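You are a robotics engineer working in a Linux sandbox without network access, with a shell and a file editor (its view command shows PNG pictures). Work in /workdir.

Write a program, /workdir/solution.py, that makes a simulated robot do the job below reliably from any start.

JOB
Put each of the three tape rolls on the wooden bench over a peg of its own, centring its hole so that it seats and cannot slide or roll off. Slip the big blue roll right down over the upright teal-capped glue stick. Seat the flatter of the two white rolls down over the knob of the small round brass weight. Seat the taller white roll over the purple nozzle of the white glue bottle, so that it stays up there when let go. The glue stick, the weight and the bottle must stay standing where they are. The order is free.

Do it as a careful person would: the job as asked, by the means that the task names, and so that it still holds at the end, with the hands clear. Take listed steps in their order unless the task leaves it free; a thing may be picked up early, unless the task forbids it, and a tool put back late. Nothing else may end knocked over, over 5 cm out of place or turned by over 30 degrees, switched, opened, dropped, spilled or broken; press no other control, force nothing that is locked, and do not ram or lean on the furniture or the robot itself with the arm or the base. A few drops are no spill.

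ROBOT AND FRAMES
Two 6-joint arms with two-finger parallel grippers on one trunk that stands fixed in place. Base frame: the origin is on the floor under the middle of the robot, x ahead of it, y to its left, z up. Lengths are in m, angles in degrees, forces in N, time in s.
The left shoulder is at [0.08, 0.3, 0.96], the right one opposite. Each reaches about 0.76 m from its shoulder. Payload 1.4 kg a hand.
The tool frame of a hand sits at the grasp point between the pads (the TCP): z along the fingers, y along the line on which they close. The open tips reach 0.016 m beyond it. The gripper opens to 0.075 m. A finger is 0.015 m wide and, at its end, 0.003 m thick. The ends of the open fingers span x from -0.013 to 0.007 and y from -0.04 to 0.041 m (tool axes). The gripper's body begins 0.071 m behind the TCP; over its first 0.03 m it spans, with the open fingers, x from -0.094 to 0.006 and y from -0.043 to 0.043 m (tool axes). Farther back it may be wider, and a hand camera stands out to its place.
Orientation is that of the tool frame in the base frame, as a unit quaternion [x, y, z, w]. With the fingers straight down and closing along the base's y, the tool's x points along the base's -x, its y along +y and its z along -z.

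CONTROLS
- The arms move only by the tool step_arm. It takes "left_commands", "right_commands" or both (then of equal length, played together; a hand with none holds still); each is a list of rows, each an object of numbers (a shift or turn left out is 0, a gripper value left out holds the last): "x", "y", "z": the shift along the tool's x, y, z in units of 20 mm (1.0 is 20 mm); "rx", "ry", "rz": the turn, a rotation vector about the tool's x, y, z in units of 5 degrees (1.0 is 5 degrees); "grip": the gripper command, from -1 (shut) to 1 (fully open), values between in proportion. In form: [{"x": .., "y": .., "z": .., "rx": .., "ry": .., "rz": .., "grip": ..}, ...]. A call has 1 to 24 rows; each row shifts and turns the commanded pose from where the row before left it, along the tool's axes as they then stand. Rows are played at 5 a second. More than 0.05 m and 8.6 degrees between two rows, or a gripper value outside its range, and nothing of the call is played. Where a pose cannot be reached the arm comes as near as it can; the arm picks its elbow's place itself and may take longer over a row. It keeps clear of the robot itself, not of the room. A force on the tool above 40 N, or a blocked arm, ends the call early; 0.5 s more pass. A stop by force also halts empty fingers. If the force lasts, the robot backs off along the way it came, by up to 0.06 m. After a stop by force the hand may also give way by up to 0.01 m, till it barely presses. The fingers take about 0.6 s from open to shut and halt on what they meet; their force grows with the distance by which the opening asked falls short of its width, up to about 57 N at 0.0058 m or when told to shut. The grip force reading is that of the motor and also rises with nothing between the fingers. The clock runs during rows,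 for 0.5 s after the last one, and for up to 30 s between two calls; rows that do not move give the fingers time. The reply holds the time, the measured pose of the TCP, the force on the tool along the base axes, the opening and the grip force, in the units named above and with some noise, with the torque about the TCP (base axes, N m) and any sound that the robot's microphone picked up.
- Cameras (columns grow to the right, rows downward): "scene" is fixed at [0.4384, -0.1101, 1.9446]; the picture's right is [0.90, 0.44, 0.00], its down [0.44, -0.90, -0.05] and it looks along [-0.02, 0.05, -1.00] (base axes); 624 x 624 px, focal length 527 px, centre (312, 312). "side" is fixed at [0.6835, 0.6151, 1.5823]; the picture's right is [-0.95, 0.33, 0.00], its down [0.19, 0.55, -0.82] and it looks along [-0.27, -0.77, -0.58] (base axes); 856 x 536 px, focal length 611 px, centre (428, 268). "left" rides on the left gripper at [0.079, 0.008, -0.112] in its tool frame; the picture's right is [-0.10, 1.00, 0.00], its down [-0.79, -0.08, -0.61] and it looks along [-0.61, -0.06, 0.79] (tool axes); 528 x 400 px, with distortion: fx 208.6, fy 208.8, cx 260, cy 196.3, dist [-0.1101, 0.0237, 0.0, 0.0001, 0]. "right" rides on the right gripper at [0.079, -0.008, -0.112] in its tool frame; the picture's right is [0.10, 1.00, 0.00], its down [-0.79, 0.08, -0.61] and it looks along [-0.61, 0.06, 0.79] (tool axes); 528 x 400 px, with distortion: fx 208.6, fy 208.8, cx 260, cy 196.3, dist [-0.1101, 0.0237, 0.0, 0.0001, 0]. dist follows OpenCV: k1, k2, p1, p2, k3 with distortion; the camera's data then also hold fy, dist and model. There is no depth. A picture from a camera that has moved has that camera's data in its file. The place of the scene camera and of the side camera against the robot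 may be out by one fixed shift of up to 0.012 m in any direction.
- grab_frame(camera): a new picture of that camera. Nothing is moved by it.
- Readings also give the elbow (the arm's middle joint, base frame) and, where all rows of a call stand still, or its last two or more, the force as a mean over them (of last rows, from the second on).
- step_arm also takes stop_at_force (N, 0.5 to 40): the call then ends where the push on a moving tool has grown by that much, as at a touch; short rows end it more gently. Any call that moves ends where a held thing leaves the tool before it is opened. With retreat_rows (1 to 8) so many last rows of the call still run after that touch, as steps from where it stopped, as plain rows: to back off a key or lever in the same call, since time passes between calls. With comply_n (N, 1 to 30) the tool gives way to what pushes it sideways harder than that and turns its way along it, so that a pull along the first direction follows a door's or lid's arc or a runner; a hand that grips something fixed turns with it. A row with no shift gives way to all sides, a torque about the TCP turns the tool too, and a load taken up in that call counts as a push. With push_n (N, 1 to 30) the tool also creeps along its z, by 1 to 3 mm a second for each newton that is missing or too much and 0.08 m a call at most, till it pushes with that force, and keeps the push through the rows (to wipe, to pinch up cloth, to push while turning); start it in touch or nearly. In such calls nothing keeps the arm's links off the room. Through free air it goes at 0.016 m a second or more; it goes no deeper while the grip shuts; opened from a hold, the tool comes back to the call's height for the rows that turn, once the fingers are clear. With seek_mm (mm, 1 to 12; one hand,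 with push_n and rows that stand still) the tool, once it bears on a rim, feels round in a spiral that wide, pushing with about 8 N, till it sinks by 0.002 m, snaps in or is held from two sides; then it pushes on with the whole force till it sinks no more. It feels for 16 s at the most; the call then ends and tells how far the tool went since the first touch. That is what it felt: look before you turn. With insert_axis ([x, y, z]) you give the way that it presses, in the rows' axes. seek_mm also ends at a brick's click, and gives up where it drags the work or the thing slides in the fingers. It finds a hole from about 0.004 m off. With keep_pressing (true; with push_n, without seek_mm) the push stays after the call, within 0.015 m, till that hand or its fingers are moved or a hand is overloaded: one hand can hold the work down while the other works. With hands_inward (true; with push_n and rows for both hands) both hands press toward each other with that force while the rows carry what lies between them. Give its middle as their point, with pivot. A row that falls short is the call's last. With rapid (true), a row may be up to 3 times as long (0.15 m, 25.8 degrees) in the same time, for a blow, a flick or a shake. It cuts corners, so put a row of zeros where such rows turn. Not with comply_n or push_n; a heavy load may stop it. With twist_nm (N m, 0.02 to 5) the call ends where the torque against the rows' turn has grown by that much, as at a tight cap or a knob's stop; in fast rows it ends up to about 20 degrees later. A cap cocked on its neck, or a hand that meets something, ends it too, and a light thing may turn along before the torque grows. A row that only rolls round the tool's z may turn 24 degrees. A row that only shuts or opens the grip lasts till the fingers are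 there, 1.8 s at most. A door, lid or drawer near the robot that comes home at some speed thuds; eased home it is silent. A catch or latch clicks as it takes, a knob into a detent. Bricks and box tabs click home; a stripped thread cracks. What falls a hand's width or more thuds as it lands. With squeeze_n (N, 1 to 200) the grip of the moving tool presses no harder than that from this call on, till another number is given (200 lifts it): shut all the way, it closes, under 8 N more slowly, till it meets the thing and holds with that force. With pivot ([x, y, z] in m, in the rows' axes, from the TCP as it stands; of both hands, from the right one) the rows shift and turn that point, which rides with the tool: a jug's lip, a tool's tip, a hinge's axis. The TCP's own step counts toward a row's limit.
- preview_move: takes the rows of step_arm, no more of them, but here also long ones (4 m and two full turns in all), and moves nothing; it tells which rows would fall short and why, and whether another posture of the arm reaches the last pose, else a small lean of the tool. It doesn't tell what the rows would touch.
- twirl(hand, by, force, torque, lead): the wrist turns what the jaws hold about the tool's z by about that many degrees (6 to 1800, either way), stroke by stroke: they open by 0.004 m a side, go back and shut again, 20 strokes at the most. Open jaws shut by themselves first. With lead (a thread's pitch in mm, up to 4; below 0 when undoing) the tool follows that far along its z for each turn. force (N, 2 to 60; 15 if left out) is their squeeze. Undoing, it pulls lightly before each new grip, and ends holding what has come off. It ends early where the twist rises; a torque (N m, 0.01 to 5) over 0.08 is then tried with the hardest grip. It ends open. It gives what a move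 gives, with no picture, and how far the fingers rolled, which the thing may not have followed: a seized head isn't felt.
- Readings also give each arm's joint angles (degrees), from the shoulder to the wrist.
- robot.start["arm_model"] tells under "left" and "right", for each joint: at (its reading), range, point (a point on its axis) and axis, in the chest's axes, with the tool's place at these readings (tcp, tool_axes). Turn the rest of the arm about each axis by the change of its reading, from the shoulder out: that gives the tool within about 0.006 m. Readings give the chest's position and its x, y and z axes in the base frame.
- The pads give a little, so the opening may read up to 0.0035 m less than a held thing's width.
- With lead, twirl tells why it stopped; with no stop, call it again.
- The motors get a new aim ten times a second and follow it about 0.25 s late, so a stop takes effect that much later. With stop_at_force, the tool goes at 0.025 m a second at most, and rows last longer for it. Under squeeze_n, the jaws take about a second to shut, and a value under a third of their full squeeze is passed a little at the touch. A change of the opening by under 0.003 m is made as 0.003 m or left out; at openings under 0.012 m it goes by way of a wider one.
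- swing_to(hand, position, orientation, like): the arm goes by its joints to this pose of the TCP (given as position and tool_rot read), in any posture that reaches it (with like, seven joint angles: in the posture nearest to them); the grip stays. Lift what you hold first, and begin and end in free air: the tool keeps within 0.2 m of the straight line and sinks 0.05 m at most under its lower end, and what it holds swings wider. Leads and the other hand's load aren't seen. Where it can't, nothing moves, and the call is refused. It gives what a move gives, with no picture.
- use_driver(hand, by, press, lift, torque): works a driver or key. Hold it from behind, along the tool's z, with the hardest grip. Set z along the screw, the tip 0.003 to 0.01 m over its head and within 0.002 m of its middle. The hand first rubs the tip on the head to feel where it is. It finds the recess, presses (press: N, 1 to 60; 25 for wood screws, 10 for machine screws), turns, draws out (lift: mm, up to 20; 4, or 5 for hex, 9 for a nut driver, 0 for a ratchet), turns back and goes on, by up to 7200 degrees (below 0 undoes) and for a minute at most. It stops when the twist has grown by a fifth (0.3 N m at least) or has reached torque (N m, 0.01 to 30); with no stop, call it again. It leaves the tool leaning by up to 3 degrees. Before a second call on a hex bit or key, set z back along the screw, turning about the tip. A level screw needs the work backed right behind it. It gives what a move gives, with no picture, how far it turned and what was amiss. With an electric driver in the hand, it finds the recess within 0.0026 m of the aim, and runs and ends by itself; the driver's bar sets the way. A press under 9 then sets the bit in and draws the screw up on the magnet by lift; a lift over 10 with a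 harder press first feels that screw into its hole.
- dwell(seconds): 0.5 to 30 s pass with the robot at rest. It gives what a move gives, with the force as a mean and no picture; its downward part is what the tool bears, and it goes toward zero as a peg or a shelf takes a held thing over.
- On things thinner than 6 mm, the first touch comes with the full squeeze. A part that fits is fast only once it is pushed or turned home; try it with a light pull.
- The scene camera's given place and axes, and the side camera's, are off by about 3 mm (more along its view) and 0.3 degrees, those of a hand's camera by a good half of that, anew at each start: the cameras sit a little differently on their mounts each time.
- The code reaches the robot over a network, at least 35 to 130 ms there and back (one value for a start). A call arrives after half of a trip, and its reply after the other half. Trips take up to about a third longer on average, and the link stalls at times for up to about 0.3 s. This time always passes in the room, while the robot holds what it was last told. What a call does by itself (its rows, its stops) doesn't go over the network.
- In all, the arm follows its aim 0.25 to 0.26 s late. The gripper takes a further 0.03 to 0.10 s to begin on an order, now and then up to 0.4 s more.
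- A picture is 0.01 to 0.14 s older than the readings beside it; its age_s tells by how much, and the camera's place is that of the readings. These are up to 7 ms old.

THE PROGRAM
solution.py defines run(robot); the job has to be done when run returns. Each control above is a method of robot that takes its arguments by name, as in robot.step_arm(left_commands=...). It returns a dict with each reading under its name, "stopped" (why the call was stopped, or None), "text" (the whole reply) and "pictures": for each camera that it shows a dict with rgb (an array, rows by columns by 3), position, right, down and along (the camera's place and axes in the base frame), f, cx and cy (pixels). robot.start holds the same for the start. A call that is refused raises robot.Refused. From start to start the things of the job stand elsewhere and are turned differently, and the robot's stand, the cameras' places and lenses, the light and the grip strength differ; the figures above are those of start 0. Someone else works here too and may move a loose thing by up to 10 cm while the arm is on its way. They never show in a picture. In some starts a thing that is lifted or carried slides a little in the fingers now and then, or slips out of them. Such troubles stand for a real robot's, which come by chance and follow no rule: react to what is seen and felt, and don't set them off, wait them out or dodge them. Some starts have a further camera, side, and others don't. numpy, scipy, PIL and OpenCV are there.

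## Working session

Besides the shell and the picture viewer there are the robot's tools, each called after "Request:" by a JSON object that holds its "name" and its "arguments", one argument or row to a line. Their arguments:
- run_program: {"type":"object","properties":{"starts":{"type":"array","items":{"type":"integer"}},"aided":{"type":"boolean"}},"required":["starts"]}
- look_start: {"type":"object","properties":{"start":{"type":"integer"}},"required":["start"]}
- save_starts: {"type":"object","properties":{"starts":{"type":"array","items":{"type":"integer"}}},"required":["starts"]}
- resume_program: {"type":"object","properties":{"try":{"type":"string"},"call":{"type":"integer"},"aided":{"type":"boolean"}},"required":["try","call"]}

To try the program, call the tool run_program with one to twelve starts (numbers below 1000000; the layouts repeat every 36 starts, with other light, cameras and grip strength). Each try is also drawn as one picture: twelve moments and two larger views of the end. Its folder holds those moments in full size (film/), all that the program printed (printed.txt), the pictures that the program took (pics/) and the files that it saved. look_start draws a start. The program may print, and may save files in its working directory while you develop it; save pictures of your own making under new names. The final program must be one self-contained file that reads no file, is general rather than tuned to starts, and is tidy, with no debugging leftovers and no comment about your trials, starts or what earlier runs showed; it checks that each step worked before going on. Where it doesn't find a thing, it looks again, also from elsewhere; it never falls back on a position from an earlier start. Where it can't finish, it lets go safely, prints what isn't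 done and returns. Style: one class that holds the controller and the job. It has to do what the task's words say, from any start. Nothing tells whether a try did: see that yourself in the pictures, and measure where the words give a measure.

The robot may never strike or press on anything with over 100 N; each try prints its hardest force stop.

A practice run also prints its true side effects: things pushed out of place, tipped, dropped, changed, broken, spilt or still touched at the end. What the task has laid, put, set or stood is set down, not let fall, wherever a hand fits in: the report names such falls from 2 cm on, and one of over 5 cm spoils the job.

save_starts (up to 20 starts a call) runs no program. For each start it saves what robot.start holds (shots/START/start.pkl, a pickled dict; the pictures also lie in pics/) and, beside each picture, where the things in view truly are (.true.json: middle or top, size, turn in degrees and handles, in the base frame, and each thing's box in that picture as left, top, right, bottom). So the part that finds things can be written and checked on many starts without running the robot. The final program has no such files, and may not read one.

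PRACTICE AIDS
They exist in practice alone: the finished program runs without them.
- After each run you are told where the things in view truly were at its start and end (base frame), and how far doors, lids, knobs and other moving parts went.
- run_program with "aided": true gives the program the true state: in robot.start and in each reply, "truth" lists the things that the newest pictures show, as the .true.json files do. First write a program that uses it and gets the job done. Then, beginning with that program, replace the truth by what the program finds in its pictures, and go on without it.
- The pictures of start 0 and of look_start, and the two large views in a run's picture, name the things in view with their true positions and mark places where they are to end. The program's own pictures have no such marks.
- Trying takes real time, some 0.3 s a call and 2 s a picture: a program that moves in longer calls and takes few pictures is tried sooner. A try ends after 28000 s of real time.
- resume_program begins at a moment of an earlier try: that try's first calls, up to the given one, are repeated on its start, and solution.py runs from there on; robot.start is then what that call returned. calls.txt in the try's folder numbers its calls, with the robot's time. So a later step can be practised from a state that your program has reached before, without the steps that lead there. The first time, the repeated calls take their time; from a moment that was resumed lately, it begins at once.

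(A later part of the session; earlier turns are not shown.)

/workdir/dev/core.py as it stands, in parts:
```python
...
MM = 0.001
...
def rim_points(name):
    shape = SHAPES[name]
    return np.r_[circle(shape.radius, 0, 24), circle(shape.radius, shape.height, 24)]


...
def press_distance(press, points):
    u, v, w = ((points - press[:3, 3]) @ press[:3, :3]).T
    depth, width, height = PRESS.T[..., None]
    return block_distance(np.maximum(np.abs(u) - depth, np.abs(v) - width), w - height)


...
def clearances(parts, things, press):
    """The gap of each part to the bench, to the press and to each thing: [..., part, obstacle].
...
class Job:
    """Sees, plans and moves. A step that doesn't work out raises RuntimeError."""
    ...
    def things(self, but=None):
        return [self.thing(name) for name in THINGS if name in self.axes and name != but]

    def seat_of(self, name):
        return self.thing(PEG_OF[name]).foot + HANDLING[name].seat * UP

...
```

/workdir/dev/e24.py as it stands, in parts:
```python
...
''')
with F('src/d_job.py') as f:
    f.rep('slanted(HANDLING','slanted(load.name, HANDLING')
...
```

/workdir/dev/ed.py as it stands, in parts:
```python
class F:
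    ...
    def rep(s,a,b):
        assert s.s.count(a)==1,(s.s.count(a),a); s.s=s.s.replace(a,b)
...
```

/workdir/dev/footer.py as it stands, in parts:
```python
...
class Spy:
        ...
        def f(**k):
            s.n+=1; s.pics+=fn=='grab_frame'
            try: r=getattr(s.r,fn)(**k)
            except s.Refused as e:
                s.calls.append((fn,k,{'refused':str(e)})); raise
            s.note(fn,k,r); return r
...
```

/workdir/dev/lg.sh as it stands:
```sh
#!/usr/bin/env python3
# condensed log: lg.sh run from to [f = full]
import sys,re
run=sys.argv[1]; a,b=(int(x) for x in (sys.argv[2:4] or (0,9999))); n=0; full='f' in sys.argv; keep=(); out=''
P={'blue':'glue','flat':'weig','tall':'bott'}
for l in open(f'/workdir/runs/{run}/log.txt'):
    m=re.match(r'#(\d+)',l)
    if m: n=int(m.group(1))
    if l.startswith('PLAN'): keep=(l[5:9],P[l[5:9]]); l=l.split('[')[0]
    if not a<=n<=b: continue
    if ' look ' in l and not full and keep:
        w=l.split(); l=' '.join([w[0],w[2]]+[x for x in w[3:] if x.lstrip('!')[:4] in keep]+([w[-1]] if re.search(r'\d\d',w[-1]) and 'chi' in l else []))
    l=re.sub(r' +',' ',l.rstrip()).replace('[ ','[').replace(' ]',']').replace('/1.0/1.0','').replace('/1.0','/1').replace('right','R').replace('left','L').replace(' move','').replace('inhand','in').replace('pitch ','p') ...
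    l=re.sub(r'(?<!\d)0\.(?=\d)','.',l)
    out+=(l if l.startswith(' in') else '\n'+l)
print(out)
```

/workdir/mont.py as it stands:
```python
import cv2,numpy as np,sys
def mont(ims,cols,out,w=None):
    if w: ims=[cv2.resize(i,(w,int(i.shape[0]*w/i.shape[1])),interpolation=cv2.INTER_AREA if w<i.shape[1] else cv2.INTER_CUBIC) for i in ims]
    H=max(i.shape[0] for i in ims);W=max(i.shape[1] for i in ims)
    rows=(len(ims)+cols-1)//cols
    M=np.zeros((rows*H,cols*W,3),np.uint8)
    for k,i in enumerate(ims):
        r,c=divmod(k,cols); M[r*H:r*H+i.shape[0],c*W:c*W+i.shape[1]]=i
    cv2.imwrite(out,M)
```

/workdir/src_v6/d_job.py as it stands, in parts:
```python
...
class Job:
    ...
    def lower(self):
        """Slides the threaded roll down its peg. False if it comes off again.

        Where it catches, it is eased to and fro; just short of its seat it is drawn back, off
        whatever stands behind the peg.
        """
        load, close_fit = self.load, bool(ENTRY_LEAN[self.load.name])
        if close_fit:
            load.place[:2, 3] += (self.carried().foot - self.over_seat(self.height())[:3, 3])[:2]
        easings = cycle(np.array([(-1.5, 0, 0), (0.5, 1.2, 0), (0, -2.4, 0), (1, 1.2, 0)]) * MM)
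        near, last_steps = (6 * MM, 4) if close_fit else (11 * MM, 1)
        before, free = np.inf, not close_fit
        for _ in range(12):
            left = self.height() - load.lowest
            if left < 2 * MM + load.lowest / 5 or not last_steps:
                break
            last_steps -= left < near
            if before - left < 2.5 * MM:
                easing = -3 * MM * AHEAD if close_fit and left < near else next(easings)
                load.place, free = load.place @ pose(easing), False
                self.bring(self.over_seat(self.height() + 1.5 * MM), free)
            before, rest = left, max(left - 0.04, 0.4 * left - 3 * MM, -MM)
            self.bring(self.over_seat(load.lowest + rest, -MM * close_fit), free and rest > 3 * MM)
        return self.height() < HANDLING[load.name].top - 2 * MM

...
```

```bash
cd /workdir && cat dev/rel.py; for r in 027 028 030 031; do python3 dev/rel.py flat $r; done | cut -c1-200
```

```text
import sys; sys.path+=['/workdir/dev']
from rp import *
roll=sys.argv[1]+' roll'
for d in sorted(sum((glob.glob('/workdir/runs/'+a+'*') for a in sys.argv[2:]),[])):
    r=Run(os.path.basename(d)); o=[]; prev=None; last=None; h=HANDLING[roll]
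    for n,(fn,k,c) in enumerate(r.calls):
        t={x['name']:x for x in c.get('truth') or []}
        if fn=='step_arm' and NAMES[roll] in t and NAMES[PEG_OF[roll]] in t:
            a,b=t[NAMES[roll]],t[NAMES[PEG_OF[roll]]]; e=(np.array(a['centre'])-b['centre'])*1e3; z=(a['centre'][2]-BENCH-SHAPES[roll].height/2)*1e3
            rows=k.get('left_commands') or k['right_commands']; g='grip' in rows[0]
            if norm(e[:2])<h.play*1e3+9 and z<(h.seat+h.top)*1e3+11:
                s='%.0f,%.0f,%.0f/%d%s'%(e[0],e[1],z,a['tilt'],'' if prev is None or prev==b['centre'] else '*'); prev=b['centre']
                if s!=last: o.append(('G' if g else '')+('#%d:'%n if g or not o else '')+s)
                last=s.rstrip('*')
    print(d[-7:],' '.join(o).replace('-0','0'),'ry',(a['yaw']-b['yaw'])%360,'wy',b['yaw'])
tart123 #96:-7,-2,48/11 -5,-2,51/11 0,0,39/9 0,0,28/3 1,0,25/0* 0,0,26/3* 0,0,25/1 G#105:0,0,23/5 ry 124.0 wy 30.0
tart127 #57:-7,3,51/13 -1,0,40/11 0,0,38/5 0,1,36/12* 0,0,27/4* 0,0,24/3 -1,0,24/3 0,0,23/5 -1,1,22/2* G#67:-1,1,21/0 ry 338.0 wy 137.0
start87 #89:-6,-2,52/11 0,0,39/9 1,0,29/3 1,0,25/1 1,0,25/0 0,0,24/3 0,0,25/1 0,0,24/3* 0,0,26/1 G#99:0,0,21/0 ry 124.0 wy 30.0
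start88 #57:-7,-2,50/11 -1,0,39/10 0,0,27/3 1,0,21/1 G#62:1,0,21/0 ry 50.0 wy 135.0
start89 #25:-7,-5,51/11 -6,-5,50/11 0,0,35/9 1,2,23/2 1,2,22/0 G#31:1,2,21/0 ry 286.0 wy 168.0
start90 #57:-7,-3,52/11 -1,0,39/9 0,0,38/3 0,0,37/9 0,0,27/2 -1,-1,22/0 G#64:-1,-1,21/0 ry 21.0 wy -16.0
start91 #58:-5,2,55/16 -1,0,40/13 0,0,39/7 -1,0,40/13 0,0,30/6 0,0,27/5 0,0,26/4 0,0,23/5* -2,1,22/2 G#68:-1,1,21/0 ry 328.0 wy 138.0
start92 #28:-5,-1,52/11 -1,0,39/9 1,0,26/2 1,0,22/0 G#33:1,0,21/0 ry 128.0 wy -179.0
start93 #56:-7,4,51/11 0,0,38/9 0,0,26/2 0,0,21/0 ry 122.0 wy -142.0
start94 #26:-7,-5,52/10 0,0,37/8 -1,-1,24/1 1,1,21/1 G#31:0,1,21/0 ry 67.0 wy -29.0
start95 #28:-5,-6,52/12 0,0,40/10 0,0,28/4* 0,-2,22/1 G#33:0,-1,21/0 ry 321.0 wy -92.0
start96 #26:-8,-1,49/13 -7,-1,51/13 -7,-1,47/14 -6,-1,51/14 -1,0,41/12 0,0,39/7 -1,0,41/13 0,0,36/7 -1,0,38/12* 0,0,34/6* 0,0,33/5 0,0,34/10 0,0,30/5 0,0,30/4 1,0,28/8 0,0,31/4 0,0,33/10 0,0,32/5 0,0,
tart100 #56:-6,-4,51/11 0,0,37/9 0,0,27/2 0,0,21/0 ry 28.0 wy 7.0
tart101 #89:-7,-2,54/11 -1,0,40/9 0,0,38/3 0,0,37/9 0,0,27/2 -1,-1,22/0 G#96:-2,-1,21/0 ry 168.0 wy 10.0
tart102 #60:-8,-4,51/10 -6,-3,52/11 -7,-3,51/11 -1,0,39/9 0,0,26/2 0,0,23/0 G#67:0,0,21/0 ry 223.0 wy -62.0
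tart103 #59:-6,-3,53/11 -7,-1,50/11 -5,-4,53/11 -4,-3,53/11 -6,-3,50/11 -1,0,39/9 -1,0,24/2 -1,0,21/0 ry 92.0 wy 177.0
tart104 #58:-6,5,51/11 0,0,39/9 0,0,26/2 0,0,22/0 G#63:0,0,21/0 ry 37.0 wy 149.0
tart105 #57:-8,3,48/10 -4,1,53/11 0,0,39/9 1,0,26/2 1,0,21/0 ry 212.0 wy 148.0
tart106 #56:-6,7,49/11 -5,6,48/11 -4,5,50/12 -6,2,50/12 -6,3,50/11 -5,2,53/12 -5,3,52/12 0,0,41/10 1,0,32/4 0,0,27/2 1,0,25/1 -1,1,23/3* 0,1,24/1* -2,2,22/2* -3,2,22/1 G#75:-2,2,21/0 ry 16.0 wy -107.0
tart107 #58:-4,4,51/12 -4,2,52/12 0,0,39/10 0,0,25/3* 0,0,23/1 -3,1,22/3 -3,1,22/1 G#67:-3,1,21/0 ry 357.0 wy -69.0
tart108 #26:-8,-2,51/10 -6,-2,52/11 -1,0,39/9 0,0,28/2 1,0,22/0 G#33:1,0,21/0 ry 108.0 wy 36.0
start97 #57:-5,5,50/11 0,0,37/9 1,0,27/2 1,0,22/0 G#63:1,0,21/0 ry 39.0 wy -157.0
start98 #99:-5,-2,53/12 -1,0,40/11 0,0,27/4 -1,0,22/1 G#105:-1,0,21/0 ry 7.0 wy -161.0
start99 #26:-7,-3,48/12 -6,-3,51/12 -1,0,39/10 0,0,38/4 -1,0,38/10 0,0,28/4 -2,-1,23/1 -2,0,21/1 G#36:-2,0,21/0 ry 352.0 wy -170.0
tart110 #55:-6,-3,51/10 -1,0,39/9 0,0,27/3 0,1,24/0 -1,0,21/0 ry 287.0 wy -94.0
tart121 #58:-6,-4,51/12 -1,0,40/10* 0,0,27/3 0,0,23/1 G#63:0,0,21/0 ry 300.0 wy -39.0
start69 #57:-6,4,51/12 -1,0,39/10 0,0,38/4 0,0,39/10 1,0,27/3 0,0,23/1 0,0,21/1 G#65:0,0,21/0 ry 212.0 wy 148.0
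start81 #58:-6,-5,52/13 -6,-4,50/12 -5,-4,52/12 -5,-4,53/12 -1,0,40/11* 0,0,38/4 -1,0,39/11* 0,1,28/4* 0,0,25/2 -4,-1,22/4* -4,-1,22/1* G#72:-4,-1,21/0 ry 318.0 wy -4.0
start94 #26:-6,-4,54/10 -1,0,39/8 0,0,25/1 1,0,21/1 G#31:1,0,21/0 ry 66.0 wy -28.0
start98 #99:-7,-4,52/12 -6,-3,51/12 -5,-2,52/12 -1,0,39/10 0,0,35/4 1,0,26/3 0,0,22/1 G#108:0,0,21/0 ry 7.0 wy -161.0
tart110 #79:-7,0,50/11 -8,-1,52/11 -6,-2,53/11 0,0,38/9 0,0,25/2 0,-1,21/0 ry 287.0 wy -94.0
tart121 #56:-6,-3,50/12 -1,0,39/10 0,0,38/4 -1,0,37/10 0,0,28/3 -1,-1,22/1 G#63:-1,0,21/0 ry 300.0 wy -39.0
start69 #58:-4,2,54/11 -6,3,52/11 -1,0,39/9 0,1,23/2 1,0,23/0 -2,1,21/1 -2,1,21/0 ry 212.0 wy 148.0
start81 #59:-6,-4,49/13 -6,-4,48/13 -5,-3,50/13 -1,0,40/11* 0,0,28/5 0,0,24/2 0,1,24/2 0,0,30/6 0,0,25/3 0,0,32/7* 0,0,27/3 0,0,34/8 0,0,29/4* 0,0,35/8 0,0,28/4 0,0,33/8 0,0,25/3 0,0,33/7* 0,0,27/3* G
start94 #26:-7,-4,50/10 -6,-4,51/10 -7,-4,50/10 0,0,39/8 0,0,38/2* 0,0,33/8* 0,0,27/1 -1,-1,22/1 G#35:-1,-1,21/0 ry 66.0 wy -28.0
start98 #86:-5,-2,54/12 -7,-2,52/12 0,0,39/10 -1,0,38/4* 0,0,37/11* 0,0,27/4 -1,0,21/1 G#94:-1,0,21/0 ry 6.0 wy -161.0
```

```bash
cd /workdir && cat dev/rp.py | head -40; cat > dev/gap.py <<'E'
import sys; sys.path+=['/workdir/dev']
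from rp import *
import pickle
for d in sorted(sum((glob.glob('/workdir/runs/'+a+'*') for a in sys.argv[1:]),[])):
    try: calls,moves,snaps=pickle.load(open(d+'/calls.pkl','rb'))
    except Exception as e: continue
    best=None
    for n,cam,w,dd in snaps:
        if dd['load'] and dd['load'].name=='flat roll': best=dd
    if not best: continue
    j=Job.__new__(Job); j.__dict__.update(best)
    seat=j.seat_of('flat roll')
    g=clearances([(seat+rim_points('flat roll'),0)],j.things(but='weight'),j.press)[0]
    s=int(d.split('start')[-1])
    if g[1:].min()<0.02: print(d[-12:],s%36,'press %.1f'%(g[1]*1e3),'other %.1f'%(g[2:].min()*1e3))
E
python3 dev/gap.py 021 022 023 024 025 026 027 028
```

```text
import sys,os,glob,copy; sys.path+=['/workdir']
from solution import *
import solution as S
from mont import *
class Refused(Exception): pass
class Run:
    def __init__(s,name):
        s.dir='/workdir/runs/'+name; d=pickle.load(open(s.dir+'/calls.pkl','rb')); s.calls,s.moves=d[:2]; s.snaps={x[0]:x[1:] for x in d[2]} if len(d)>2 else {}
        files=[f for f in sorted(glob.glob(s.dir+'/pics/*.png'),key=lambda f:int(os.path.basename(f).split('_')[0])) if not os.path.basename(f).startswith('000')]
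        s.file=dict(zip([i for i,c in enumerate(s.calls) if c[0]=='grab_frame'],files))
        s.Refused=Refused; s.i=0; s.start=s.reply(0)
    def reply(s,i):
        r=copy.deepcopy(s.calls[i][2])
        for c,p in r['pictures'].items(): p['rgb']=cv2.imread(s.file[i] if i else f'{s.dir}/pics/000_{c}.png')[...,::-1]
        return r
    def nxt(s,**k): s.i+=1; return s.reply(s.i)
    step_arm=grab_frame=nxt
    def job(s,n):
        cam,wanted,d=s.snaps[n]; j=Dev.__new__(Dev); j.__dict__.update(copy.deepcopy(d)); s.i=n-1
        j.__dict__.setdefault('unsettled',d.get('released')); j.__dict__.setdefault('handled',set(PEG_OF))
        if j.load and not hasattr(j.load,'pinched'):
            k=n
            while any(m<k for m in s.snaps) and s.snaps[max(m for m in s.snaps if m<k)][2]['load']: k=max(m for m in s.snaps if m<k)
            g=s.snaps[k][2]['load'].grasp.copy(); j.load.pinched=transform(g,PAD[None])[0]
        j.robot=Spy(s); j.robot.n=n-1; j.chi=[]
        for c in s.calls[:n+1]:
            for x in c[2].get('truth') or []: j.robot.truth[x['name']]=x
        return j,cam,wanted
    def look(s,n):
        j,cam,w=s.job(n); LOG.clear(); j.seen=j.look(cam,w).seen; Dev.snaps.clear(); return j
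def draw(j,zoom=1,box=None,dots=True):
    v=j.view; im=v.rgb[...,::-1]
    x0,y0,w,h=box or (0,0,im.shape[1],im.shape[0])
    im=cv2.resize(cv2.copyMakeBorder(im,200,200,200,200,0)[y0+200:y0+h+200,x0+200:x0+w+200],None,fx=zoom,fy=zoom,interpolation=cv2.INTER_CUBIC)
    if dots:
      for t in j.things()+([j.carried()] if j.load else []):
        P,N,_=visible_outline(v,t,[o for o in j.screens(t.name) if o.name!=t.name])
        for p in project(v,P)[::1 if zoom>2 else 2]: cv2.circle(im,tuple(np.int32(((p+.5-[x0,y0])*zoom-.5)*16)),16 if zoom>2 else 8,(0,255,0) if t.name in j.seen else (0,0,255),-1,cv2.LINE_AA,4)
    cv2.putText(im,str(j.robot.n),(4,16),0,.5,(255,0,255),1)
    return im
/024_start75 3 press 3.7 other 45.4
/025_start75 3 press 1.7 other 45.4
/025_start84 12 press 19.0 other 28.3
/026_start87 15 press 0.1 other 93.3
027_start123 15 press 5.1 other 93.9
027_start127 19 press 0.8 other 36.9
/027_start87 15 press 0.8 other 93.2
/027_start91 19 press 14.4 other 36.9
/027_start96 24 press 13.5 other 142.8
```

```bash
cd /workdir && python3 dev/lg.sh 027_start96 24 60; python3 dev/rel.py flat 027_start96
```

```text
#24 L weig:.86 flat:.81/.3/.9 in [8.9 0. 15.] p54.1 s-.0 t14.5 rel [-6.5 .9 63.9] err [4.2 .3 -.6] [4.1 .3 -.2]
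#25 L 2 [1.4 0. -11.6] off [1.3 -.8 3.8]
#26 L 1 [-1.3 .5 -3.8] off [-.7 .7 -2.2]
#27 L 1 [.7 -.9 2.2] off [1. -.3 -.3]
#28 L weig:.83 flat:.81/.3/.8 in [9. 0. 14.8] p55.1 s-.0 t12.1 rel [-5.5 -1.4 51.5] err [4.6 0. .1] [4.4 .3 -.2]
#29 L 2 [-1. 1.4 .4] off [-.1 -.8 -5.1]
#30 L 1 [.1 .4 5.] off [1.4 .4 -.2]
#31 L weig:.81 flat:.77/.2/.8 in [9. 0. 14.8] p55.1 s-.0 t13.0 rel [-4.6 -.4 51.7] err [4.6 1. .2] [4.5 .3 -.2]
#32 L 8 [5.1 3. -16.4] off [-1. -0. 6.2]
#33 L 11 [.7 .4 -13.9] off [.9 1. 12.5]
#34 L 12 [-3. -2.5 .6] off [1.1 .3 1.1]
#35 L 13 [-.2 -.1 -15.1] off [2.4 2.6 11.1]
#36 L 11 [-3. -1.6 .7] off [.9 .8 -.3]
#37 L 12 [-.1 -.5 -12.3] off [1.4 .7 9.]
#38 L 2 [-1.2 -.6 -10.1] off [1.4 .4 9.8]
#39 L 10 [-.9 -2.9 .8] off [.2 2.1 .8]
#40 L 11 [.3 -1.9 -11.5] off [.8 1.6 6.7]
#41 L 2 [-.5 -1.5 -7.9] off [.4 2.3 8.1]
#42 L 9 [-.2 -1. .9] off [.2 .4 -2.7]
#43 L 9 [.1 -.3 -6.3] off [.1 .4 10.4]
#44 L 11 [-2. -1.2 .7] off [1.1 1.1 -.3]
#45 L 10 [-.6 -.8 -9.9] off [1.2 1.8 9.1]
#46 L 9 [-1.6 -.7 .8] off [.8 -.2 .4]
#47 L 10 [-.4 .5 -10.5] off [1.2 -.7 8.9]
#48 L 9 [-.6 -1.7 .9] off [.3 1.3 .1]
#49 L 9 [.1 -1.1 -10.1] off [.5 2.1 7.2]
#50 L 8 [-.2 -.6 1.] off [0. .7 -2.]
#51 L 9 [.3 -.6 -6.9] off [.3 1.5 5.7]
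#52 L 7 [-1.6 -2.1 1.1] off [1. .7 .5]
#53 L 7 [-.8 -.6 -8.2] off [1.4 .3 6.8]
#54 grip L {'grip': .7600000000000002} .0658
#55 L 8 [0. 0. 60.] off [-.5 .6 -0.]
#56 L flat:.88/.7/.8 weig:.77/1/.5
STEP park
#58 L 28 [-388.7 274. 95.5] off [0. -.7 2.]
#59 scene flat:.92/1/.9 weig:.92/1/.6
STEP park
STEP park
PLAN blue roll L cost 12.2 p54 heading -23 5.0s
STEP pick
#60 grip L {'grip': .1200000000000001} .0418
start96 #26:-8,-1,49/13 -7,-1,51/13 -7,-1,47/14 -6,-1,51/14 -1,0,41/12 0,0,39/7 -1,0,41/13 0,0,36/7 -1,0,38/12* 0,0,34/6* 0,0,33/5 0,0,34/10 0,0,30/5 0,0,30/4 1,0,28/8 0,0,31/4 0,0,33/10 0,0,32/5 0,0,34/9 0,0,31/5 0,0,33/9 0,0,29/4 1,1,29/8 0,0,27/4 0,0,29/7 0,0,28/4 G#54:0,0,21/0 ry 49.0 wy 110.0
```

```bash
cd /workdir && python3 - <<'E'
import sys; sys.path.insert(0,'/workdir/dev')
from ed import *
with F('src/d_job.py') as f:
    f.rep("""        Where it catches, it is eased to and fro; just short of its seat it is drawn back, off
        whatever stands behind the peg.
""","""        Where it catches, it is eased to and fro. Next to the press its edge may come down on the
        press's base, just short of its seat; then it is drawn back.
""")
    f.rep("""        near, last_steps = (6 * MM, 4) if close_fit else (11 * MM, 1)
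""","""        rim = self.seat_of(load.name) + rim_points(load.name)
        cramped = close_fit and press_distance(self.press, rim).min() < 0.02
        near, last_steps = (6 if close_fit else 11) * MM, 4 if cramped else 1
""")
    f.rep("if close_fit and left < near else next(easings)","if cramped and left < near else next(easings)")
E
python3 build.py; python3 -c "
for l in (15,19,9,34,3,24,8,6,10,12): print(l,[l+36*k for k in range(3,9)])"
```

```text
15 [123, 159, 195, 231, 267, 303]
19 [127, 163, 199, 235, 271, 307]
9 [117, 153, 189, 225, 261, 297]
34 [142, 178, 214, 250, 286, 322]
3 [111, 147, 183, 219, 255, 291]
24 [132, 168, 204, 240, 276, 312]
8 [116, 152, 188, 224, 260, 296]
6 [114, 150, 186, 222, 258, 294]
10 [118, 154, 190, 226, 262, 298]
12 [120, 156, 192, 228, 264, 300]
```

Request:
{"name": "run_program", "arguments": {
  "starts": [159,163,153,142,147,132,195,199,150,154,156,189],
  "aided": true
}}

```text
start 159: the program ran to its end; ended at 220 s after 100 calls; force stops 0; side effects: none; picture: runs/032_start159/film.png
truly, at the start (base frame, m): masking tape middle [0.501, 0.143, 0.892], turned 120.0 degrees; glue stick middle [0.659, 0.072, 0.928], turned 114.0 degrees; narrow tape roll middle [0.44, -0.018, 0.886], turned 176.0 degrees; brass paper weight middle [0.68, -0.134, 0.902], turned 31.0 degrees; medium tape roll middle [0.526, -0.176, 0.892], turned 82.0 degrees; glue bottle middle [0.531, -0.083, 0.967], turned 129.0 degrees; light pad middle [0.61, 0.51, 0.888], turned -90.0 degrees; right press bench drawer middle [0.608, 0.133, 0.741], slid to 0.0 (shut 0.0, open 0.385)
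truly, at the end (base frame, m): masking tape middle [0.644, 0.073, 0.892], turned 99.0 degrees; glue stick middle [0.659, 0.072, 0.928], turned 114.0 degrees; narrow tape roll middle [0.676, -0.135, 0.907], turned 155.0 degrees; brass paper weight middle [0.678, -0.135, 0.902], turned 31.0 degrees; medium tape roll middle [0.531, -0.082, 1.042], turned 72.0 degrees; glue bottle middle [0.531, -0.083, 0.967], turned 129.0 degrees; light pad middle [0.61, 0.51, 0.888], turned -90.0 degrees
truly, parts that move: right press bench drawer slides from 0 (shut) to 385 (open) mm: 0 at the start, 0 to 0 on the way, 0 at the end; screw press platen slides from 0 (shut) to 60 (open) mm: 0 at the start, 0 to 0 on the way, 0 at the end; screw press bar turns from 0 (shut) to 200 (open) degrees: 0 at the start, 0 to 0 on the way, 0 at the end
calls 100 pics 35 t 220.0 real 402

start 163: the program ran to its end; ended at 276 s after 123 calls; force stops 0; side effects: none; picture: runs/032_start163/film.png
truly, at the start (base frame, m): masking tape middle [0.504, 0.221, 0.892], turned -77.0 degrees; glue stick middle [0.609, 0.197, 0.928], turned -165.0 degrees; narrow tape roll middle [0.541, 0.096, 0.886], turned 114.0 degrees; brass paper weight middle [0.63, -0.042, 0.902], turned 137.0 degrees; medium tape roll middle [0.49, -0.159, 0.892], turned -89.0 degrees; glue bottle middle [0.593, -0.13, 0.967], turned -9.0 degrees; right press bench drawer middle [0.558, 0.183, 0.741], slid to 0.0 (shut 0.0, open 0.385); light pad middle [0.56, 0.56, 0.888], turned -90.0 degrees; light pad key middle [0.47, 0.712, 0.897], slid to -0.0 (shut 0.0, open 0.002); silicone release board middle [0.75, 0.255, 0.88], turned 0.0 degrees
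truly, at the end (base frame, m): masking tape middle [0.607, 0.194, 0.893], turned -74.0 degrees; glue stick middle [0.609, 0.197, 0.928], turned -165.0 degrees; narrow tape roll middle [0.623, -0.038, 0.907], turned 106.0 degrees; brass paper weight middle [0.623, -0.037, 0.902], turned 140.0 degrees; medium tape roll middle [0.594, -0.129, 1.042], turned -91.0 degrees; glue bottle middle [0.593, -0.13, 0.967], turned -9.0 degrees; light pad middle [0.56, 0.56, 0.888], turned -90.0 degrees
truly, parts that move: right press bench drawer slides from 0 (shut) to 385 (open) mm: 0 at the start, 0 to 0 on the way, 0 at the end; light pad key slides from 0 (shut) to 2 (open) mm: -0 at the start, -0 to -0 on the way, -0 at the end; screw press platen slides from 0 (shut) to 60 (open) mm: 0 at the start, 0 to 0 on the way, 0 at the end; screw press bar turns from 0 (shut) to 200 (open) degrees: 0 at the start, 0 to 0 on the way, 0 at the end
calls 123 pics 45 t 274.9 real 551

start 153: the program ran to its end; ended at 204 s after 98 calls; force stops 0; side effects: none; picture: runs/032_start153/film.png
truly, at the start (base frame, m): masking tape middle [0.501, 0.121, 0.892], turned 109.0 degrees; glue stick middle [0.627, 0.06, 0.928], turned -100.0 degrees; narrow tape roll middle [0.507, -0.013, 0.886], turned -32.0 degrees; brass paper weight middle [0.646, -0.091, 0.902], turned -5.0 degrees; medium tape roll middle [0.607, -0.184, 0.892], turned 79.0 degrees; glue bottle middle [0.643, -0.28, 0.967], turned 26.0 degrees; light pad middle [0.61, 0.51, 0.888], turned -90.0 degrees; right press bench drawer middle [0.608, 0.133, 0.741], slid to 0.0 (shut 0.0, open 0.385); light pad key middle [0.52, 0.662, 0.897], slid to -0.0 (shut 0.0, open 0.002)
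truly, at the end (base frame, m): masking tape middle [0.625, 0.054, 0.892], turned 107.0 degrees; glue stick middle [0.627, 0.06, 0.928], turned -100.0 degrees; narrow tape roll middle [0.647, -0.091, 0.907], turned -46.0 degrees; brass paper weight middle [0.646, -0.091, 0.902], turned -5.0 degrees; medium tape roll middle [0.644, -0.279, 1.042], turned 79.0 degrees; glue bottle middle [0.643, -0.28, 0.967], turned 26.0 degrees; light pad middle [0.61, 0.51, 0.888], turned -90.0 degrees
truly, parts that move: right press bench drawer slides from 0 (shut) to 385 (open) mm: 0 at the start, 0 to 0 on the way, 0 at the end; light pad key slides from 0 (shut) to 2 (open) mm: -0 at the start, -0 to -0 on the way, -0 at the end; screw press platen slides from 0 (shut) to 60 (open) mm: 0 at the start, 0 to 0 on the way, 0 at the end; screw press bar turns from 0 (shut) to 200 (open) degrees: 0 at the start, 0 to 0 on the way, 0 at the end
calls 98 pics 34 t 204.0 real 369

start 142: the program ran to its end; ended at 214 s after 102 calls; force stops 0; side effects: none; picture: runs/032_start142/film.png
truly, at the start (base frame, m): masking tape middle [0.458, 0.195, 0.892], turned 126.0 degrees; glue stick middle [0.573, 0.117, 0.928], turned 23.0 degrees; narrow tape roll middle [0.459, 0.053, 0.886], turned -79.0 degrees; brass paper weight middle [0.59, -0.057, 0.902], turned -104.0 degrees; medium tape roll middle [0.486, -0.126, 0.892], turned 89.0 degrees; glue bottle middle [0.613, -0.138, 0.967], turned 161.0 degrees; light pad middle [0.61, 0.51, 0.888], turned -90.0 degrees; right press bench drawer middle [0.608, 0.133, 0.741], slid to 0.0 (shut 0.0, open 0.385); light pad key middle [0.52, 0.662, 0.897], slid to -0.0 (shut 0.0, open 0.002)
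truly, at the end (base frame, m): masking tape middle [0.568, 0.113, 0.892], turned 110.0 degrees; glue stick middle [0.573, 0.117, 0.928], turned 23.0 degrees; narrow tape roll middle [0.59, -0.057, 0.907], turned -88.0 degrees; brass paper weight middle [0.59, -0.057, 0.902], turned -104.0 degrees; medium tape roll middle [0.615, -0.137, 1.042], turned 95.0 degrees; glue bottle middle [0.613, -0.138, 0.967], turned 161.0 degrees; light pad middle [0.61, 0.51, 0.888], turned -90.0 degrees
truly, parts that move: right press bench drawer slides from 0 (shut) to 385 (open) mm: 0 at the start, 0 to 0 on the way, 0 at the end; light pad key slides from 0 (shut) to 2 (open) mm: -0 at the start, -0 to -0 on the way, -0 at the end; screw press platen slides from 0 (shut) to 60 (open) mm: 0 at the start, 0 to 0 on the way, 0 at the end; screw press bar turns from 0 (shut) to 200 (open) degrees: 0 at the start, 0 to 0 on the way, 0 at the end
calls 102 pics 38 t 213.8 real 401

start 147: the program ran to its end; ended at 265 s after 124 calls; force stops 0; side effects: none; picture: runs/032_start147/film.png
truly, at the start (base frame, m): masking tape middle [0.507, 0.066, 0.892], turned -65.0 degrees; glue stick middle [0.623, -0.053, 0.928], turned 76.0 degrees; narrow tape roll middle [0.417, -0.116, 0.886], turned -8.0 degrees; brass paper weight middle [0.678, -0.137, 0.902], turned 133.0 degrees; medium tape roll middle [0.529, -0.27, 0.892], turned -42.0 degrees; glue bottle middle [0.503, -0.138, 0.967], turned -113.0 degrees; light pad middle [0.61, 0.46, 0.888], turned -90.0 degrees; light pad key middle [0.52, 0.612, 0.897], slid to -0.0 (shut 0.0, open 0.002); right press bench drawer middle [0.608, 0.083, 0.741], slid to 0.0 (shut 0.0, open 0.385)
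truly, at the end (base frame, m): masking tape middle [0.617, -0.049, 0.892], turned -64.0 degrees; glue stick middle [0.623, -0.053, 0.928], turned 76.0 degrees; narrow tape roll middle [0.675, -0.139, 0.907], turned -10.0 degrees; brass paper weight middle [0.675, -0.138, 0.902], turned 134.0 degrees; medium tape roll middle [0.503, -0.138, 1.042], turned -28.0 degrees; glue bottle middle [0.503, -0.138, 0.967], turned -113.0 degrees; light pad middle [0.61, 0.46, 0.888], turned -90.0 degrees; light pad key middle [0.52, 0.612, 0.897], slid to -0.0 (shut 0.0, open 0.002)
truly, parts that move: light pad key slides from 0 (shut) to 2 (open) mm: -0 at the start, -0 to -0 on the way, -0 at the end; right press bench drawer slides from 0 (shut) to 385 (open) mm: 0 at the start, 0 to 0 on the way, 0 at the end; screw press platen slides from 0 (shut) to 60 (open) mm: 0 at the start, 0 to 0 on the way, 0 at the end; screw press bar turns from 0 (shut) to 200 (open) degrees: 0 at the start, 0 to 0 on the way, 0 at the end
Setback: the blue roll has left the fingers.
  at call 62 seat
calls 124 pics 43 t 264.8 real 437

start 132: the program ran to its end; ended at 231 s after 104 calls; force stops 0; side effects: none; picture: runs/032_start132/film.png
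truly, at the start (base frame, m): masking tape middle [0.495, 0.2, 0.892], turned 0.0 degrees; glue stick middle [0.493, 0.098, 0.928], turned -81.0 degrees; narrow tape roll middle [0.404, 0.029, 0.886], turned 124.0 degrees; brass paper weight middle [0.668, 0.034, 0.902], turned 110.0 degrees; medium tape roll middle [0.468, -0.117, 0.892], turned -58.0 degrees; glue bottle middle [0.61, -0.202, 0.967], turned 11.0 degrees; light pad middle [0.61, 0.51, 0.888], turned -90.0 degrees; right press bench drawer middle [0.608, 0.133, 0.741], slid to 0.0 (shut 0.0, open 0.385); light pad key middle [0.52, 0.662, 0.897], slid to -0.0 (shut 0.0, open 0.002)
truly, at the end (base frame, m): masking tape middle [0.491, 0.094, 0.892], turned 1.0 degrees; glue stick middle [0.493, 0.098, 0.928], turned -81.0 degrees; narrow tape roll middle [0.665, 0.034, 0.907], turned 159.0 degrees; brass paper weight middle [0.668, 0.034, 0.902], turned 110.0 degrees; medium tape roll middle [0.61, -0.202, 1.042], turned -72.0 degrees; glue bottle middle [0.61, -0.202, 0.967], turned 11.0 degrees; light pad middle [0.61, 0.51, 0.888], turned -90.0 degrees
truly, parts that move: right press bench drawer slides from 0 (shut) to 385 (open) mm: 0 at the start, 0 to 0 on the way, 0 at the end; light pad key slides from 0 (shut) to 2 (open) mm: -0 at the start, -0 to -0 on the way, -0 at the end; screw press platen slides from 0 (shut) to 60 (open) mm: 0 at the start, 0 to 0 on the way, 0 at the end; screw press bar turns from 0 (shut) to 200 (open) degrees: 0 at the start, 0 to 0 on the way, 0 at the end
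calls 104 pics 34 t 231.1 real 419

start 195: the program ran to its end; ended at 209 s after 95 calls; force stops 0; side effects: none; picture: runs/032_start195/film.png
truly, at the start (base frame, m): masking tape middle [0.501, 0.143, 0.892], turned 120.0 degrees; glue stick middle [0.659, 0.072, 0.928], turned 114.0 degrees; narrow tape roll middle [0.44, -0.018, 0.886], turned 176.0 degrees; brass paper weight middle [0.68, -0.134, 0.902], turned 31.0 degrees; medium tape roll middle [0.526, -0.176, 0.892], turned 82.0 degrees; glue bottle middle [0.531, -0.083, 0.967], turned 129.0 degrees; light pad middle [0.61, 0.51, 0.888], turned -90.0 degrees; right press bench drawer middle [0.608, 0.133, 0.741], slid to 0.0 (shut 0.0, open 0.385); light pad key middle [0.52, 0.662, 0.897], slid to -0.0 (shut 0.0, open 0.002)
truly, at the end (base frame, m): masking tape middle [0.644, 0.07, 0.892], turned 97.0 degrees; glue stick middle [0.659, 0.072, 0.928], turned 114.0 degrees; narrow tape roll middle [0.68, -0.133, 0.909], turned 154.0 degrees; brass paper weight middle [0.68, -0.134, 0.902], turned 31.0 degrees; medium tape roll middle [0.531, -0.083, 1.042], turned 72.0 degrees; glue bottle middle [0.531, -0.083, 0.967], turned 129.0 degrees; light pad middle [0.61, 0.51, 0.888], turned -90.0 degrees
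truly, parts that move: right press bench drawer slides from 0 (shut) to 385 (open) mm: 0 at the start, 0 to 0 on the way, 0 at the end; light pad key slides from 0 (shut) to 2 (open) mm: -0 at the start, -0 to -0 on the way, -0 at the end; screw press platen slides from 0 (shut) to 60 (open) mm: 0 at the start, 0 to 0 on the way, 0 at the end; screw press bar turns from 0 (shut) to 200 (open) degrees: 0 at the start, 0 to 0 on the way, 0 at the end
calls 95 pics 35 t 208.6 real 383

start 199: the program ran to its end; ended at 227 s after 101 calls; force stops 0; side effects: none; picture: runs/032_start199/film.png
truly, at the start (base frame, m): masking tape middle [0.504, 0.221, 0.892], turned -77.0 degrees; glue stick middle [0.609, 0.197, 0.928], turned -165.0 degrees; narrow tape roll middle [0.541, 0.096, 0.886], turned 114.0 degrees; brass paper weight middle [0.63, -0.042, 0.902], turned 137.0 degrees; medium tape roll middle [0.49, -0.159, 0.892], turned -89.0 degrees; glue bottle middle [0.593, -0.13, 0.967], turned -9.0 degrees; right press bench drawer middle [0.558, 0.183, 0.741], slid to 0.0 (shut 0.0, open 0.385); light pad middle [0.56, 0.56, 0.888], turned -90.0 degrees; light pad key middle [0.47, 0.712, 0.897], slid to -0.0 (shut 0.0, open 0.002); silicone release board middle [0.75, 0.255, 0.88], turned 0.0 degrees
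truly, at the end (base frame, m): masking tape middle [0.611, 0.201, 0.893], turned -87.0 degrees; glue stick middle [0.609, 0.197, 0.928], turned -165.0 degrees; narrow tape roll middle [0.625, -0.039, 0.907], turned 116.0 degrees; brass paper weight middle [0.628, -0.041, 0.902], turned 137.0 degrees; medium tape roll middle [0.593, -0.13, 1.042], turned -90.0 degrees; glue bottle middle [0.593, -0.13, 0.967], turned -9.0 degrees; light pad middle [0.56, 0.56, 0.888], turned -90.0 degrees
truly, parts that move: right press bench drawer slides from 0 (shut) to 385 (open) mm: 0 at the start, 0 to 0 on the way, 0 at the end; light pad key slides from 0 (shut) to 2 (open) mm: -0 at the start, -0 to -0 on the way, -0 at the end; screw press platen slides from 0 (shut) to 60 (open) mm: 0 at the start, 0 to 0 on the way, 0 at the end; screw press bar turns from 0 (shut) to 200 (open) degrees: 0 at the start, 0 to 0 on the way, 0 at the end
calls 101 pics 35 t 227.2 real 469

start 150: the program ran to its end; ended at 209 s after 102 calls; force stops 0; side effects: none; picture: runs/032_start150/film.png
truly, at the start (base frame, m): masking tape middle [0.462, 0.076, 0.892], turned 55.0 degrees; glue stick middle [0.645, -0.026, 0.928], turned 3.0 degrees; narrow tape roll middle [0.49, -0.06, 0.886], turned -84.0 degrees; brass paper weight middle [0.616, -0.102, 0.902], turned 1.0 degrees; medium tape roll middle [0.506, -0.172, 0.892], turned -27.0 degrees; glue bottle middle [0.545, -0.323, 0.967], turned 68.0 degrees; light pad middle [0.61, 0.46, 0.888], turned -90.0 degrees; light pad key middle [0.52, 0.612, 0.897], slid to -0.0 (shut 0.0, open 0.002); right press bench drawer middle [0.608, 0.083, 0.741], slid to 0.0 (shut 0.0, open 0.385)
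truly, at the end (base frame, m): masking tape middle [0.636, -0.016, 0.892], turned 48.0 degrees; glue stick middle [0.645, -0.026, 0.928], turned 3.0 degrees; narrow tape roll middle [0.617, -0.101, 0.907], turned -94.0 degrees; brass paper weight middle [0.617, -0.102, 0.902], turned 1.0 degrees; medium tape roll middle [0.546, -0.323, 1.042], turned -46.0 degrees; glue bottle middle [0.545, -0.323, 0.967], turned 68.0 degrees; light pad middle [0.61, 0.46, 0.888], turned -90.0 degrees; light pad key middle [0.52, 0.612, 0.897], slid to -0.0 (shut 0.0, open 0.002)
truly, parts that move: light pad key slides from 0 (shut) to 2 (open) mm: -0 at the start, -0 to -0 on the way, -0 at the end; right press bench drawer slides from 0 (shut) to 385 (open) mm: 0 at the start, 0 to 0 on the way, 0 at the end; screw press platen slides from 0 (shut) to 60 (open) mm: 0 at the start, 0 to 0 on the way, 0 at the end; screw press bar turns from 0 (shut) to 200 (open) degrees: 0 at the start, 0 to 0 on the way, 0 at the end
calls 102 pics 35 t 208.5 real 370

start 154: the program ran to its end; ended at 211 s after 103 calls; force stops 0; side effects: none; picture: runs/032_start154/film.png
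truly, at the start (base frame, m): masking tape middle [0.4, 0.175, 0.892], turned 5.0 degrees; glue stick middle [0.612, 0.131, 0.928], turned -40.0 degrees; narrow tape roll middle [0.469, 0.036, 0.886], turned -147.0 degrees; brass paper weight middle [0.553, 0.008, 0.902], turned 107.0 degrees; medium tape roll middle [0.503, -0.142, 0.892], turned 109.0 degrees; glue bottle middle [0.599, -0.075, 0.967], turned 20.0 degrees; right press bench drawer middle [0.558, 0.183, 0.741], slid to 0.0 (shut 0.0, open 0.385); light pad middle [0.56, 0.56, 0.888], turned -90.0 degrees; light pad key middle [0.47, 0.712, 0.897], slid to -0.0 (shut 0.0, open 0.002); silicone release board middle [0.75, 0.255, 0.88], turned 0.0 degrees
truly, at the end (base frame, m): masking tape middle [0.596, 0.132, 0.893], turned -20.0 degrees; glue stick middle [0.612, 0.131, 0.928], turned -40.0 degrees; narrow tape roll middle [0.552, 0.008, 0.907], turned -145.0 degrees; brass paper weight middle [0.553, 0.008, 0.902], turned 107.0 degrees; medium tape roll middle [0.599, -0.075, 1.042], turned 112.0 degrees; glue bottle middle [0.599, -0.075, 0.967], turned 20.0 degrees; light pad middle [0.56, 0.56, 0.888], turned -90.0 degrees
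truly, parts that move: right press bench drawer slides from 0 (shut) to 385 (open) mm: 0 at the start, 0 to 0 on the way, 0 at the end; light pad key slides from 0 (shut) to 2 (open) mm: -0 at the start, -0 to -0 on the way, -0 at the end; screw press platen slides from 0 (shut) to 60 (open) mm: 0 at the start, 0 to 0 on the way, 0 at the end; screw press bar turns from 0 (shut) to 200 (open) degrees: 0 at the start, 0 to 0 on the way, 0 at the end
calls 103 pics 35 t 211.3 real 393

start 156: the program ran to its end; ended at 205 s after 96 calls; force stops 0; side effects: none; picture: runs/032_start156/film.png
truly, at the start (base frame, m): masking tape middle [0.528, 0.142, 0.892], turned 161.0 degrees; glue stick middle [0.55, 0.031, 0.928], turned 33.0 degrees; narrow tape roll middle [0.489, -0.051, 0.886], turned -115.0 degrees; brass paper weight middle [0.661, -0.242, 0.902], turned -23.0 degrees; medium tape roll middle [0.479, -0.204, 0.892], turned -165.0 degrees; glue bottle middle [0.668, -0.155, 0.967], turned 149.0 degrees; light pad middle [0.61, 0.41, 0.888], turned -90.0 degrees; light pad key middle [0.52, 0.562, 0.897], slid to -0.0 (shut 0.0, open 0.002); right press bench drawer middle [0.608, 0.033, 0.741], slid to 0.0 (shut 0.0, open 0.385)
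truly, at the end (base frame, m): masking tape middle [0.551, 0.037, 0.892], turned 153.0 degrees; glue stick middle [0.55, 0.031, 0.928], turned 33.0 degrees; narrow tape roll middle [0.661, -0.244, 0.907], turned -120.0 degrees; brass paper weight middle [0.661, -0.242, 0.902], turned -23.0 degrees; medium tape roll middle [0.671, -0.155, 1.042], turned -155.0 degrees; glue bottle middle [0.668, -0.155, 0.967], turned 149.0 degrees; light pad middle [0.61, 0.41, 0.888], turned -90.0 degrees; light pad key middle [0.52, 0.562, 0.897], slid to -0.0 (shut 0.0, open 0.002)
truly, parts that move: light pad key slides from 0 (shut) to 2 (open) mm: -0 at the start, -0 to -0 on the way, -0 at the end; right press bench drawer slides from 0 (shut) to 385 (open) mm: 0 at the start, 0 to 0 on the way, 0 at the end; screw press platen slides from 0 (shut) to 60 (open) mm: 0 at the start, 0 to 0 on the way, 0 at the end; screw press bar turns from 0 (shut) to 200 (open) degrees: 0 at the start, 0 to 0 on the way, 0 at the end
calls 96 pics 34 t 204.6 real 376

start 189: the program ran to its end; ended at 214 s after 107 calls; force stops 0; side effects: none; picture: runs/032_start189/film.png
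truly, at the start (base frame, m): masking tape middle [0.501, 0.121, 0.892], turned 109.0 degrees; glue stick middle [0.627, 0.06, 0.928], turned -100.0 degrees; narrow tape roll middle [0.507, -0.013, 0.886], turned -32.0 degrees; brass paper weight middle [0.646, -0.091, 0.902], turned -5.0 degrees; medium tape roll middle [0.607, -0.184, 0.892], turned 79.0 degrees; glue bottle middle [0.643, -0.28, 0.967], turned 26.0 degrees; light pad middle [0.61, 0.51, 0.888], turned -90.0 degrees; right press bench drawer middle [0.608, 0.133, 0.741], slid to 0.0 (shut 0.0, open 0.385)
truly, at the end (base frame, m): masking tape middle [0.63, 0.066, 0.892], turned 100.0 degrees; glue stick middle [0.627, 0.06, 0.928], turned -100.0 degrees; narrow tape roll middle [0.645, -0.091, 0.907], turned -48.0 degrees; brass paper weight middle [0.646, -0.091, 0.902], turned -5.0 degrees; medium tape roll middle [0.646, -0.28, 1.042], turned 82.0 degrees; glue bottle middle [0.643, -0.28, 0.967], turned 26.0 degrees; light pad middle [0.61, 0.51, 0.888], turned -90.0 degrees
truly, parts that move: right press bench drawer slides from 0 (shut) to 385 (open) mm: 0 at the start, 0 to 0 on the way, 0 at the end; screw press platen slides from 0 (shut) to 60 (open) mm: 0 at the start, 0 to 0 on the way, 0 at the end; screw press bar turns from 0 (shut) to 200 (open) degrees: 0 at the start, 0 to 0 on the way, 0 at the end
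calls 107 pics 36 t 213.6 real 366
```

```bash
cd /workdir && python3 dev/rel.py flat 032_start163 032_start195 032_start159 032_start199 032_start147; python3 dev/lg.sh 032_start163 0 200 | awk '/PLAN flat/{p=1} /PLAN (tall|blue)/{p=0} p' | sed -n '14,80p' | cut -c1-170
```

```text
tart147 #28:-5,-1,52/12 -7,-2,46/12 -5,-1,53/12 -6,-3,50/12 -1,0,40/10 0,0,32/4 0,0,27/2 -2,-1,22/4* -1,-1,24/1* 0,-1,23/1 G#42:0,-1,21/0 ry 216.0 wy 134.0
tart159 #86:-6,-3,52/11 -1,0,39/9 0,0,27/2 1,0,25/1 0,0,24/3* 1,0,25/1 -1,0,25/3* -2,0,23/0 G#95:-2,0,21/0 ry 124.0 wy 31.0
tart163 #68:-5,4,55/17 -4,3,55/17 -6,3,51/16 -3,2,55/17 -1,1,41/14 0,0,39/8 -1,1,40/15 0,0,39/8 -1,1,38/14* 0,0,34/8* 1,0,31/7 0,0,28/6 0,0,27/6 1,0,28/9* 0,0,26/6 1,-1,26/8* 0,0,27/6 0,-1,29/9* 0,0,25/6 G#90:0,-1,21/0 ry 326.0 wy 140.0
tart195 #86:-6,-2,55/11 0,0,37/9 1,1,25/2 G#90:0,1,23/5 ry 123.0 wy 31.0
tart199 #56:-8,3,51/13 -7,2,52/13 -6,2,54/13 -1,0,41/11 0,0,29/5 0,0,24/3 1,0,24/2 1,0,24/5 0,1,24/3 -1,2,23/5* -3,2,22/2 G#69:-3,2,21/0 ry 339.0 wy 137.0
STEP seat
#50 scene weig:.73
#51 L 12 [68.7 -69.4 27.7] off [.5 -2.3 2.2]
#52 L weig:.73/.9/1 flat:.85/.7/.8 in [10.6 -0. 15.2] p54.9 s.0 t11.6 rel [-73.4 38.6 65.2] err [-2.6 4.2 -1.2] [-1.1 4.1 -.2]
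#53 L 9 [76.4 8.3 -.4] off [.6 -.4 2.]
#54 L weig:.75 flat:.79/1/.8 in [14.2 -0. 15.5] p62.3 s-.0 t6.6 rel [-6.1 1.2 64.] err [-1.8 4.6 -5.3] [-1. 4.1 -.2]
#55 L 1 [0. 0. 1.2] off [.1 .4 -1.3]
#56 scene
#57 sweig:.79/1/.3
#58 L weig:.75/.9/1 flat:.76/1/.8 in [14.2 -0. 15.5] p62.3 s-.0 t6.6 rel [-6.3 1.7 63.7] err [-1.5 4.6 -5.6] [-.5 3.7 -.2]
#59 L 6 [-2. 3.4 1.4] off [-.7 .2 -4.8]
#60 L weig:.78 flat:.81/.2/.8 in [10.4 -0. 15.] p55.1 s-.0 t16.5 rel [-6.7 4.1 64.4] err [-1.5 4.7 -2.2] [-.3 3.7 -.2]
#61 L 1 [0. 0. 1.3] off [.2 .2 .1]
#62 scene
#63 sweig:1.00/1/.4
#64 L weig:.75/.9/1 flat:.77/.7/.8 in [9. -0. 15.] p50.3 s-.0 t21.3 rel [-5.7 4.1 67.3] err [-2.4 4.8 -.5] [-.9 3.5 -.2]
#65 L 4 [3. -.6 -.6] off [1.1 .5 5.3]
#66 L weig:.73 flat:.88/.8/.8 in [10.6 -0. 15.2] p54.8 s-.0 t10.6 rel [-3.3 3.4 69.8] err [-2.2 4.6 -1.6] [-.9 3.6 -.2]
#67 L 7 [-1.6 -1.2 -12.2] off [-.2 .9 -1.8]
#68 L 1 [.1 -1.4 -3.9] off [-.8 1.2 1.9]
#69 L 1 [.8 -1.3 -1.8] off [1.1 .6 2.7]
#70 L 1 [-1.1 -.7 -2.6] off [.5 .9 1.9]
#71 L weig:.74/.9/1 flat:.87/.5/.8 in [10.6 -0. 15.2] p54.8 s-.0 t13.0 rel [-4. 3.7 53.8] err [-2. 4.9 -1.7] [-.8 3.5 -.3]
#72 L 1 [-.2 -1.1 -1.7] off [-1.4 -1.3 -1.6]
#73 L 1 [1.5 1.3 1.6] off [1.2 .3 1.8]
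#74 L weig:.78 flat:.87/.6/.8 in [10.6 -0. 15.2] p54.8 s-.0 t13.3 rel [-3.3 2.8 53.7] err [-2.3 5. -1.8] [-.8 3.5 -.3]
#75 L 8 [5.7 -.6 -18.4] off [-2.5 .1 4.5]
#76 L 10 [.9 .1 -12.9] off [.4 0. 11.8]
#77 L 11 [-3.1 -0. .6] off [1.4 -.4 .6]
#78 L 12 [-.4 .4 -13.5] off [1.7 .3 12.2]
#79 L 11 [-2.5 .9 .6] off [.8 -.3 -1.1]
#80 L 11 [.3 .3 -11.6] off [1.9 -.5 7.7]
#81 L 3 [-1.8 .5 -9.2] off [2. .3 6.3]
#82 L 2 [-2. -.4 -7.3] off [2. .2 5.]
#83 L 1 [-2.1 -.2 -5.8] off [1.7 .3 5.4]
#84 L 6 [-4.8 -.4 1.2] off [2.6 0. -.5]
#85 L 6 [-2.8 -.1 -5.7] off [2.7 -.9 5.]
#86 L 6 [-5.7 .9 1.2] off [2.9 -.2 -.7]
#87 L 6 [-3.1 .2 -5.] off [2.6 -.1 6.1]
#88 L 6 [-5.8 0. 1.2] off [2.7 -.2 .6]
#89 L 6 [-2.6 .2 -7.4] off [2.4 -.3 3.8]
#90 grip L {'grip': .7600000000000002} .0658
#91 L 8 [0. 0. 60.] off [.6 .4 -1.6]
#92 L flat:.81/1/.9 !weig:.63/1/.6
STEP park
#94 L 27 [-351.8 322.6 101.8] off [-.6 -.1 1.3]
#95 scene flat:.89/1/.9 !weig:.46/.5/.4
#96 sflat:.79/.9/.9 !weig:.55/1/.7
STEP park
STEP park
```

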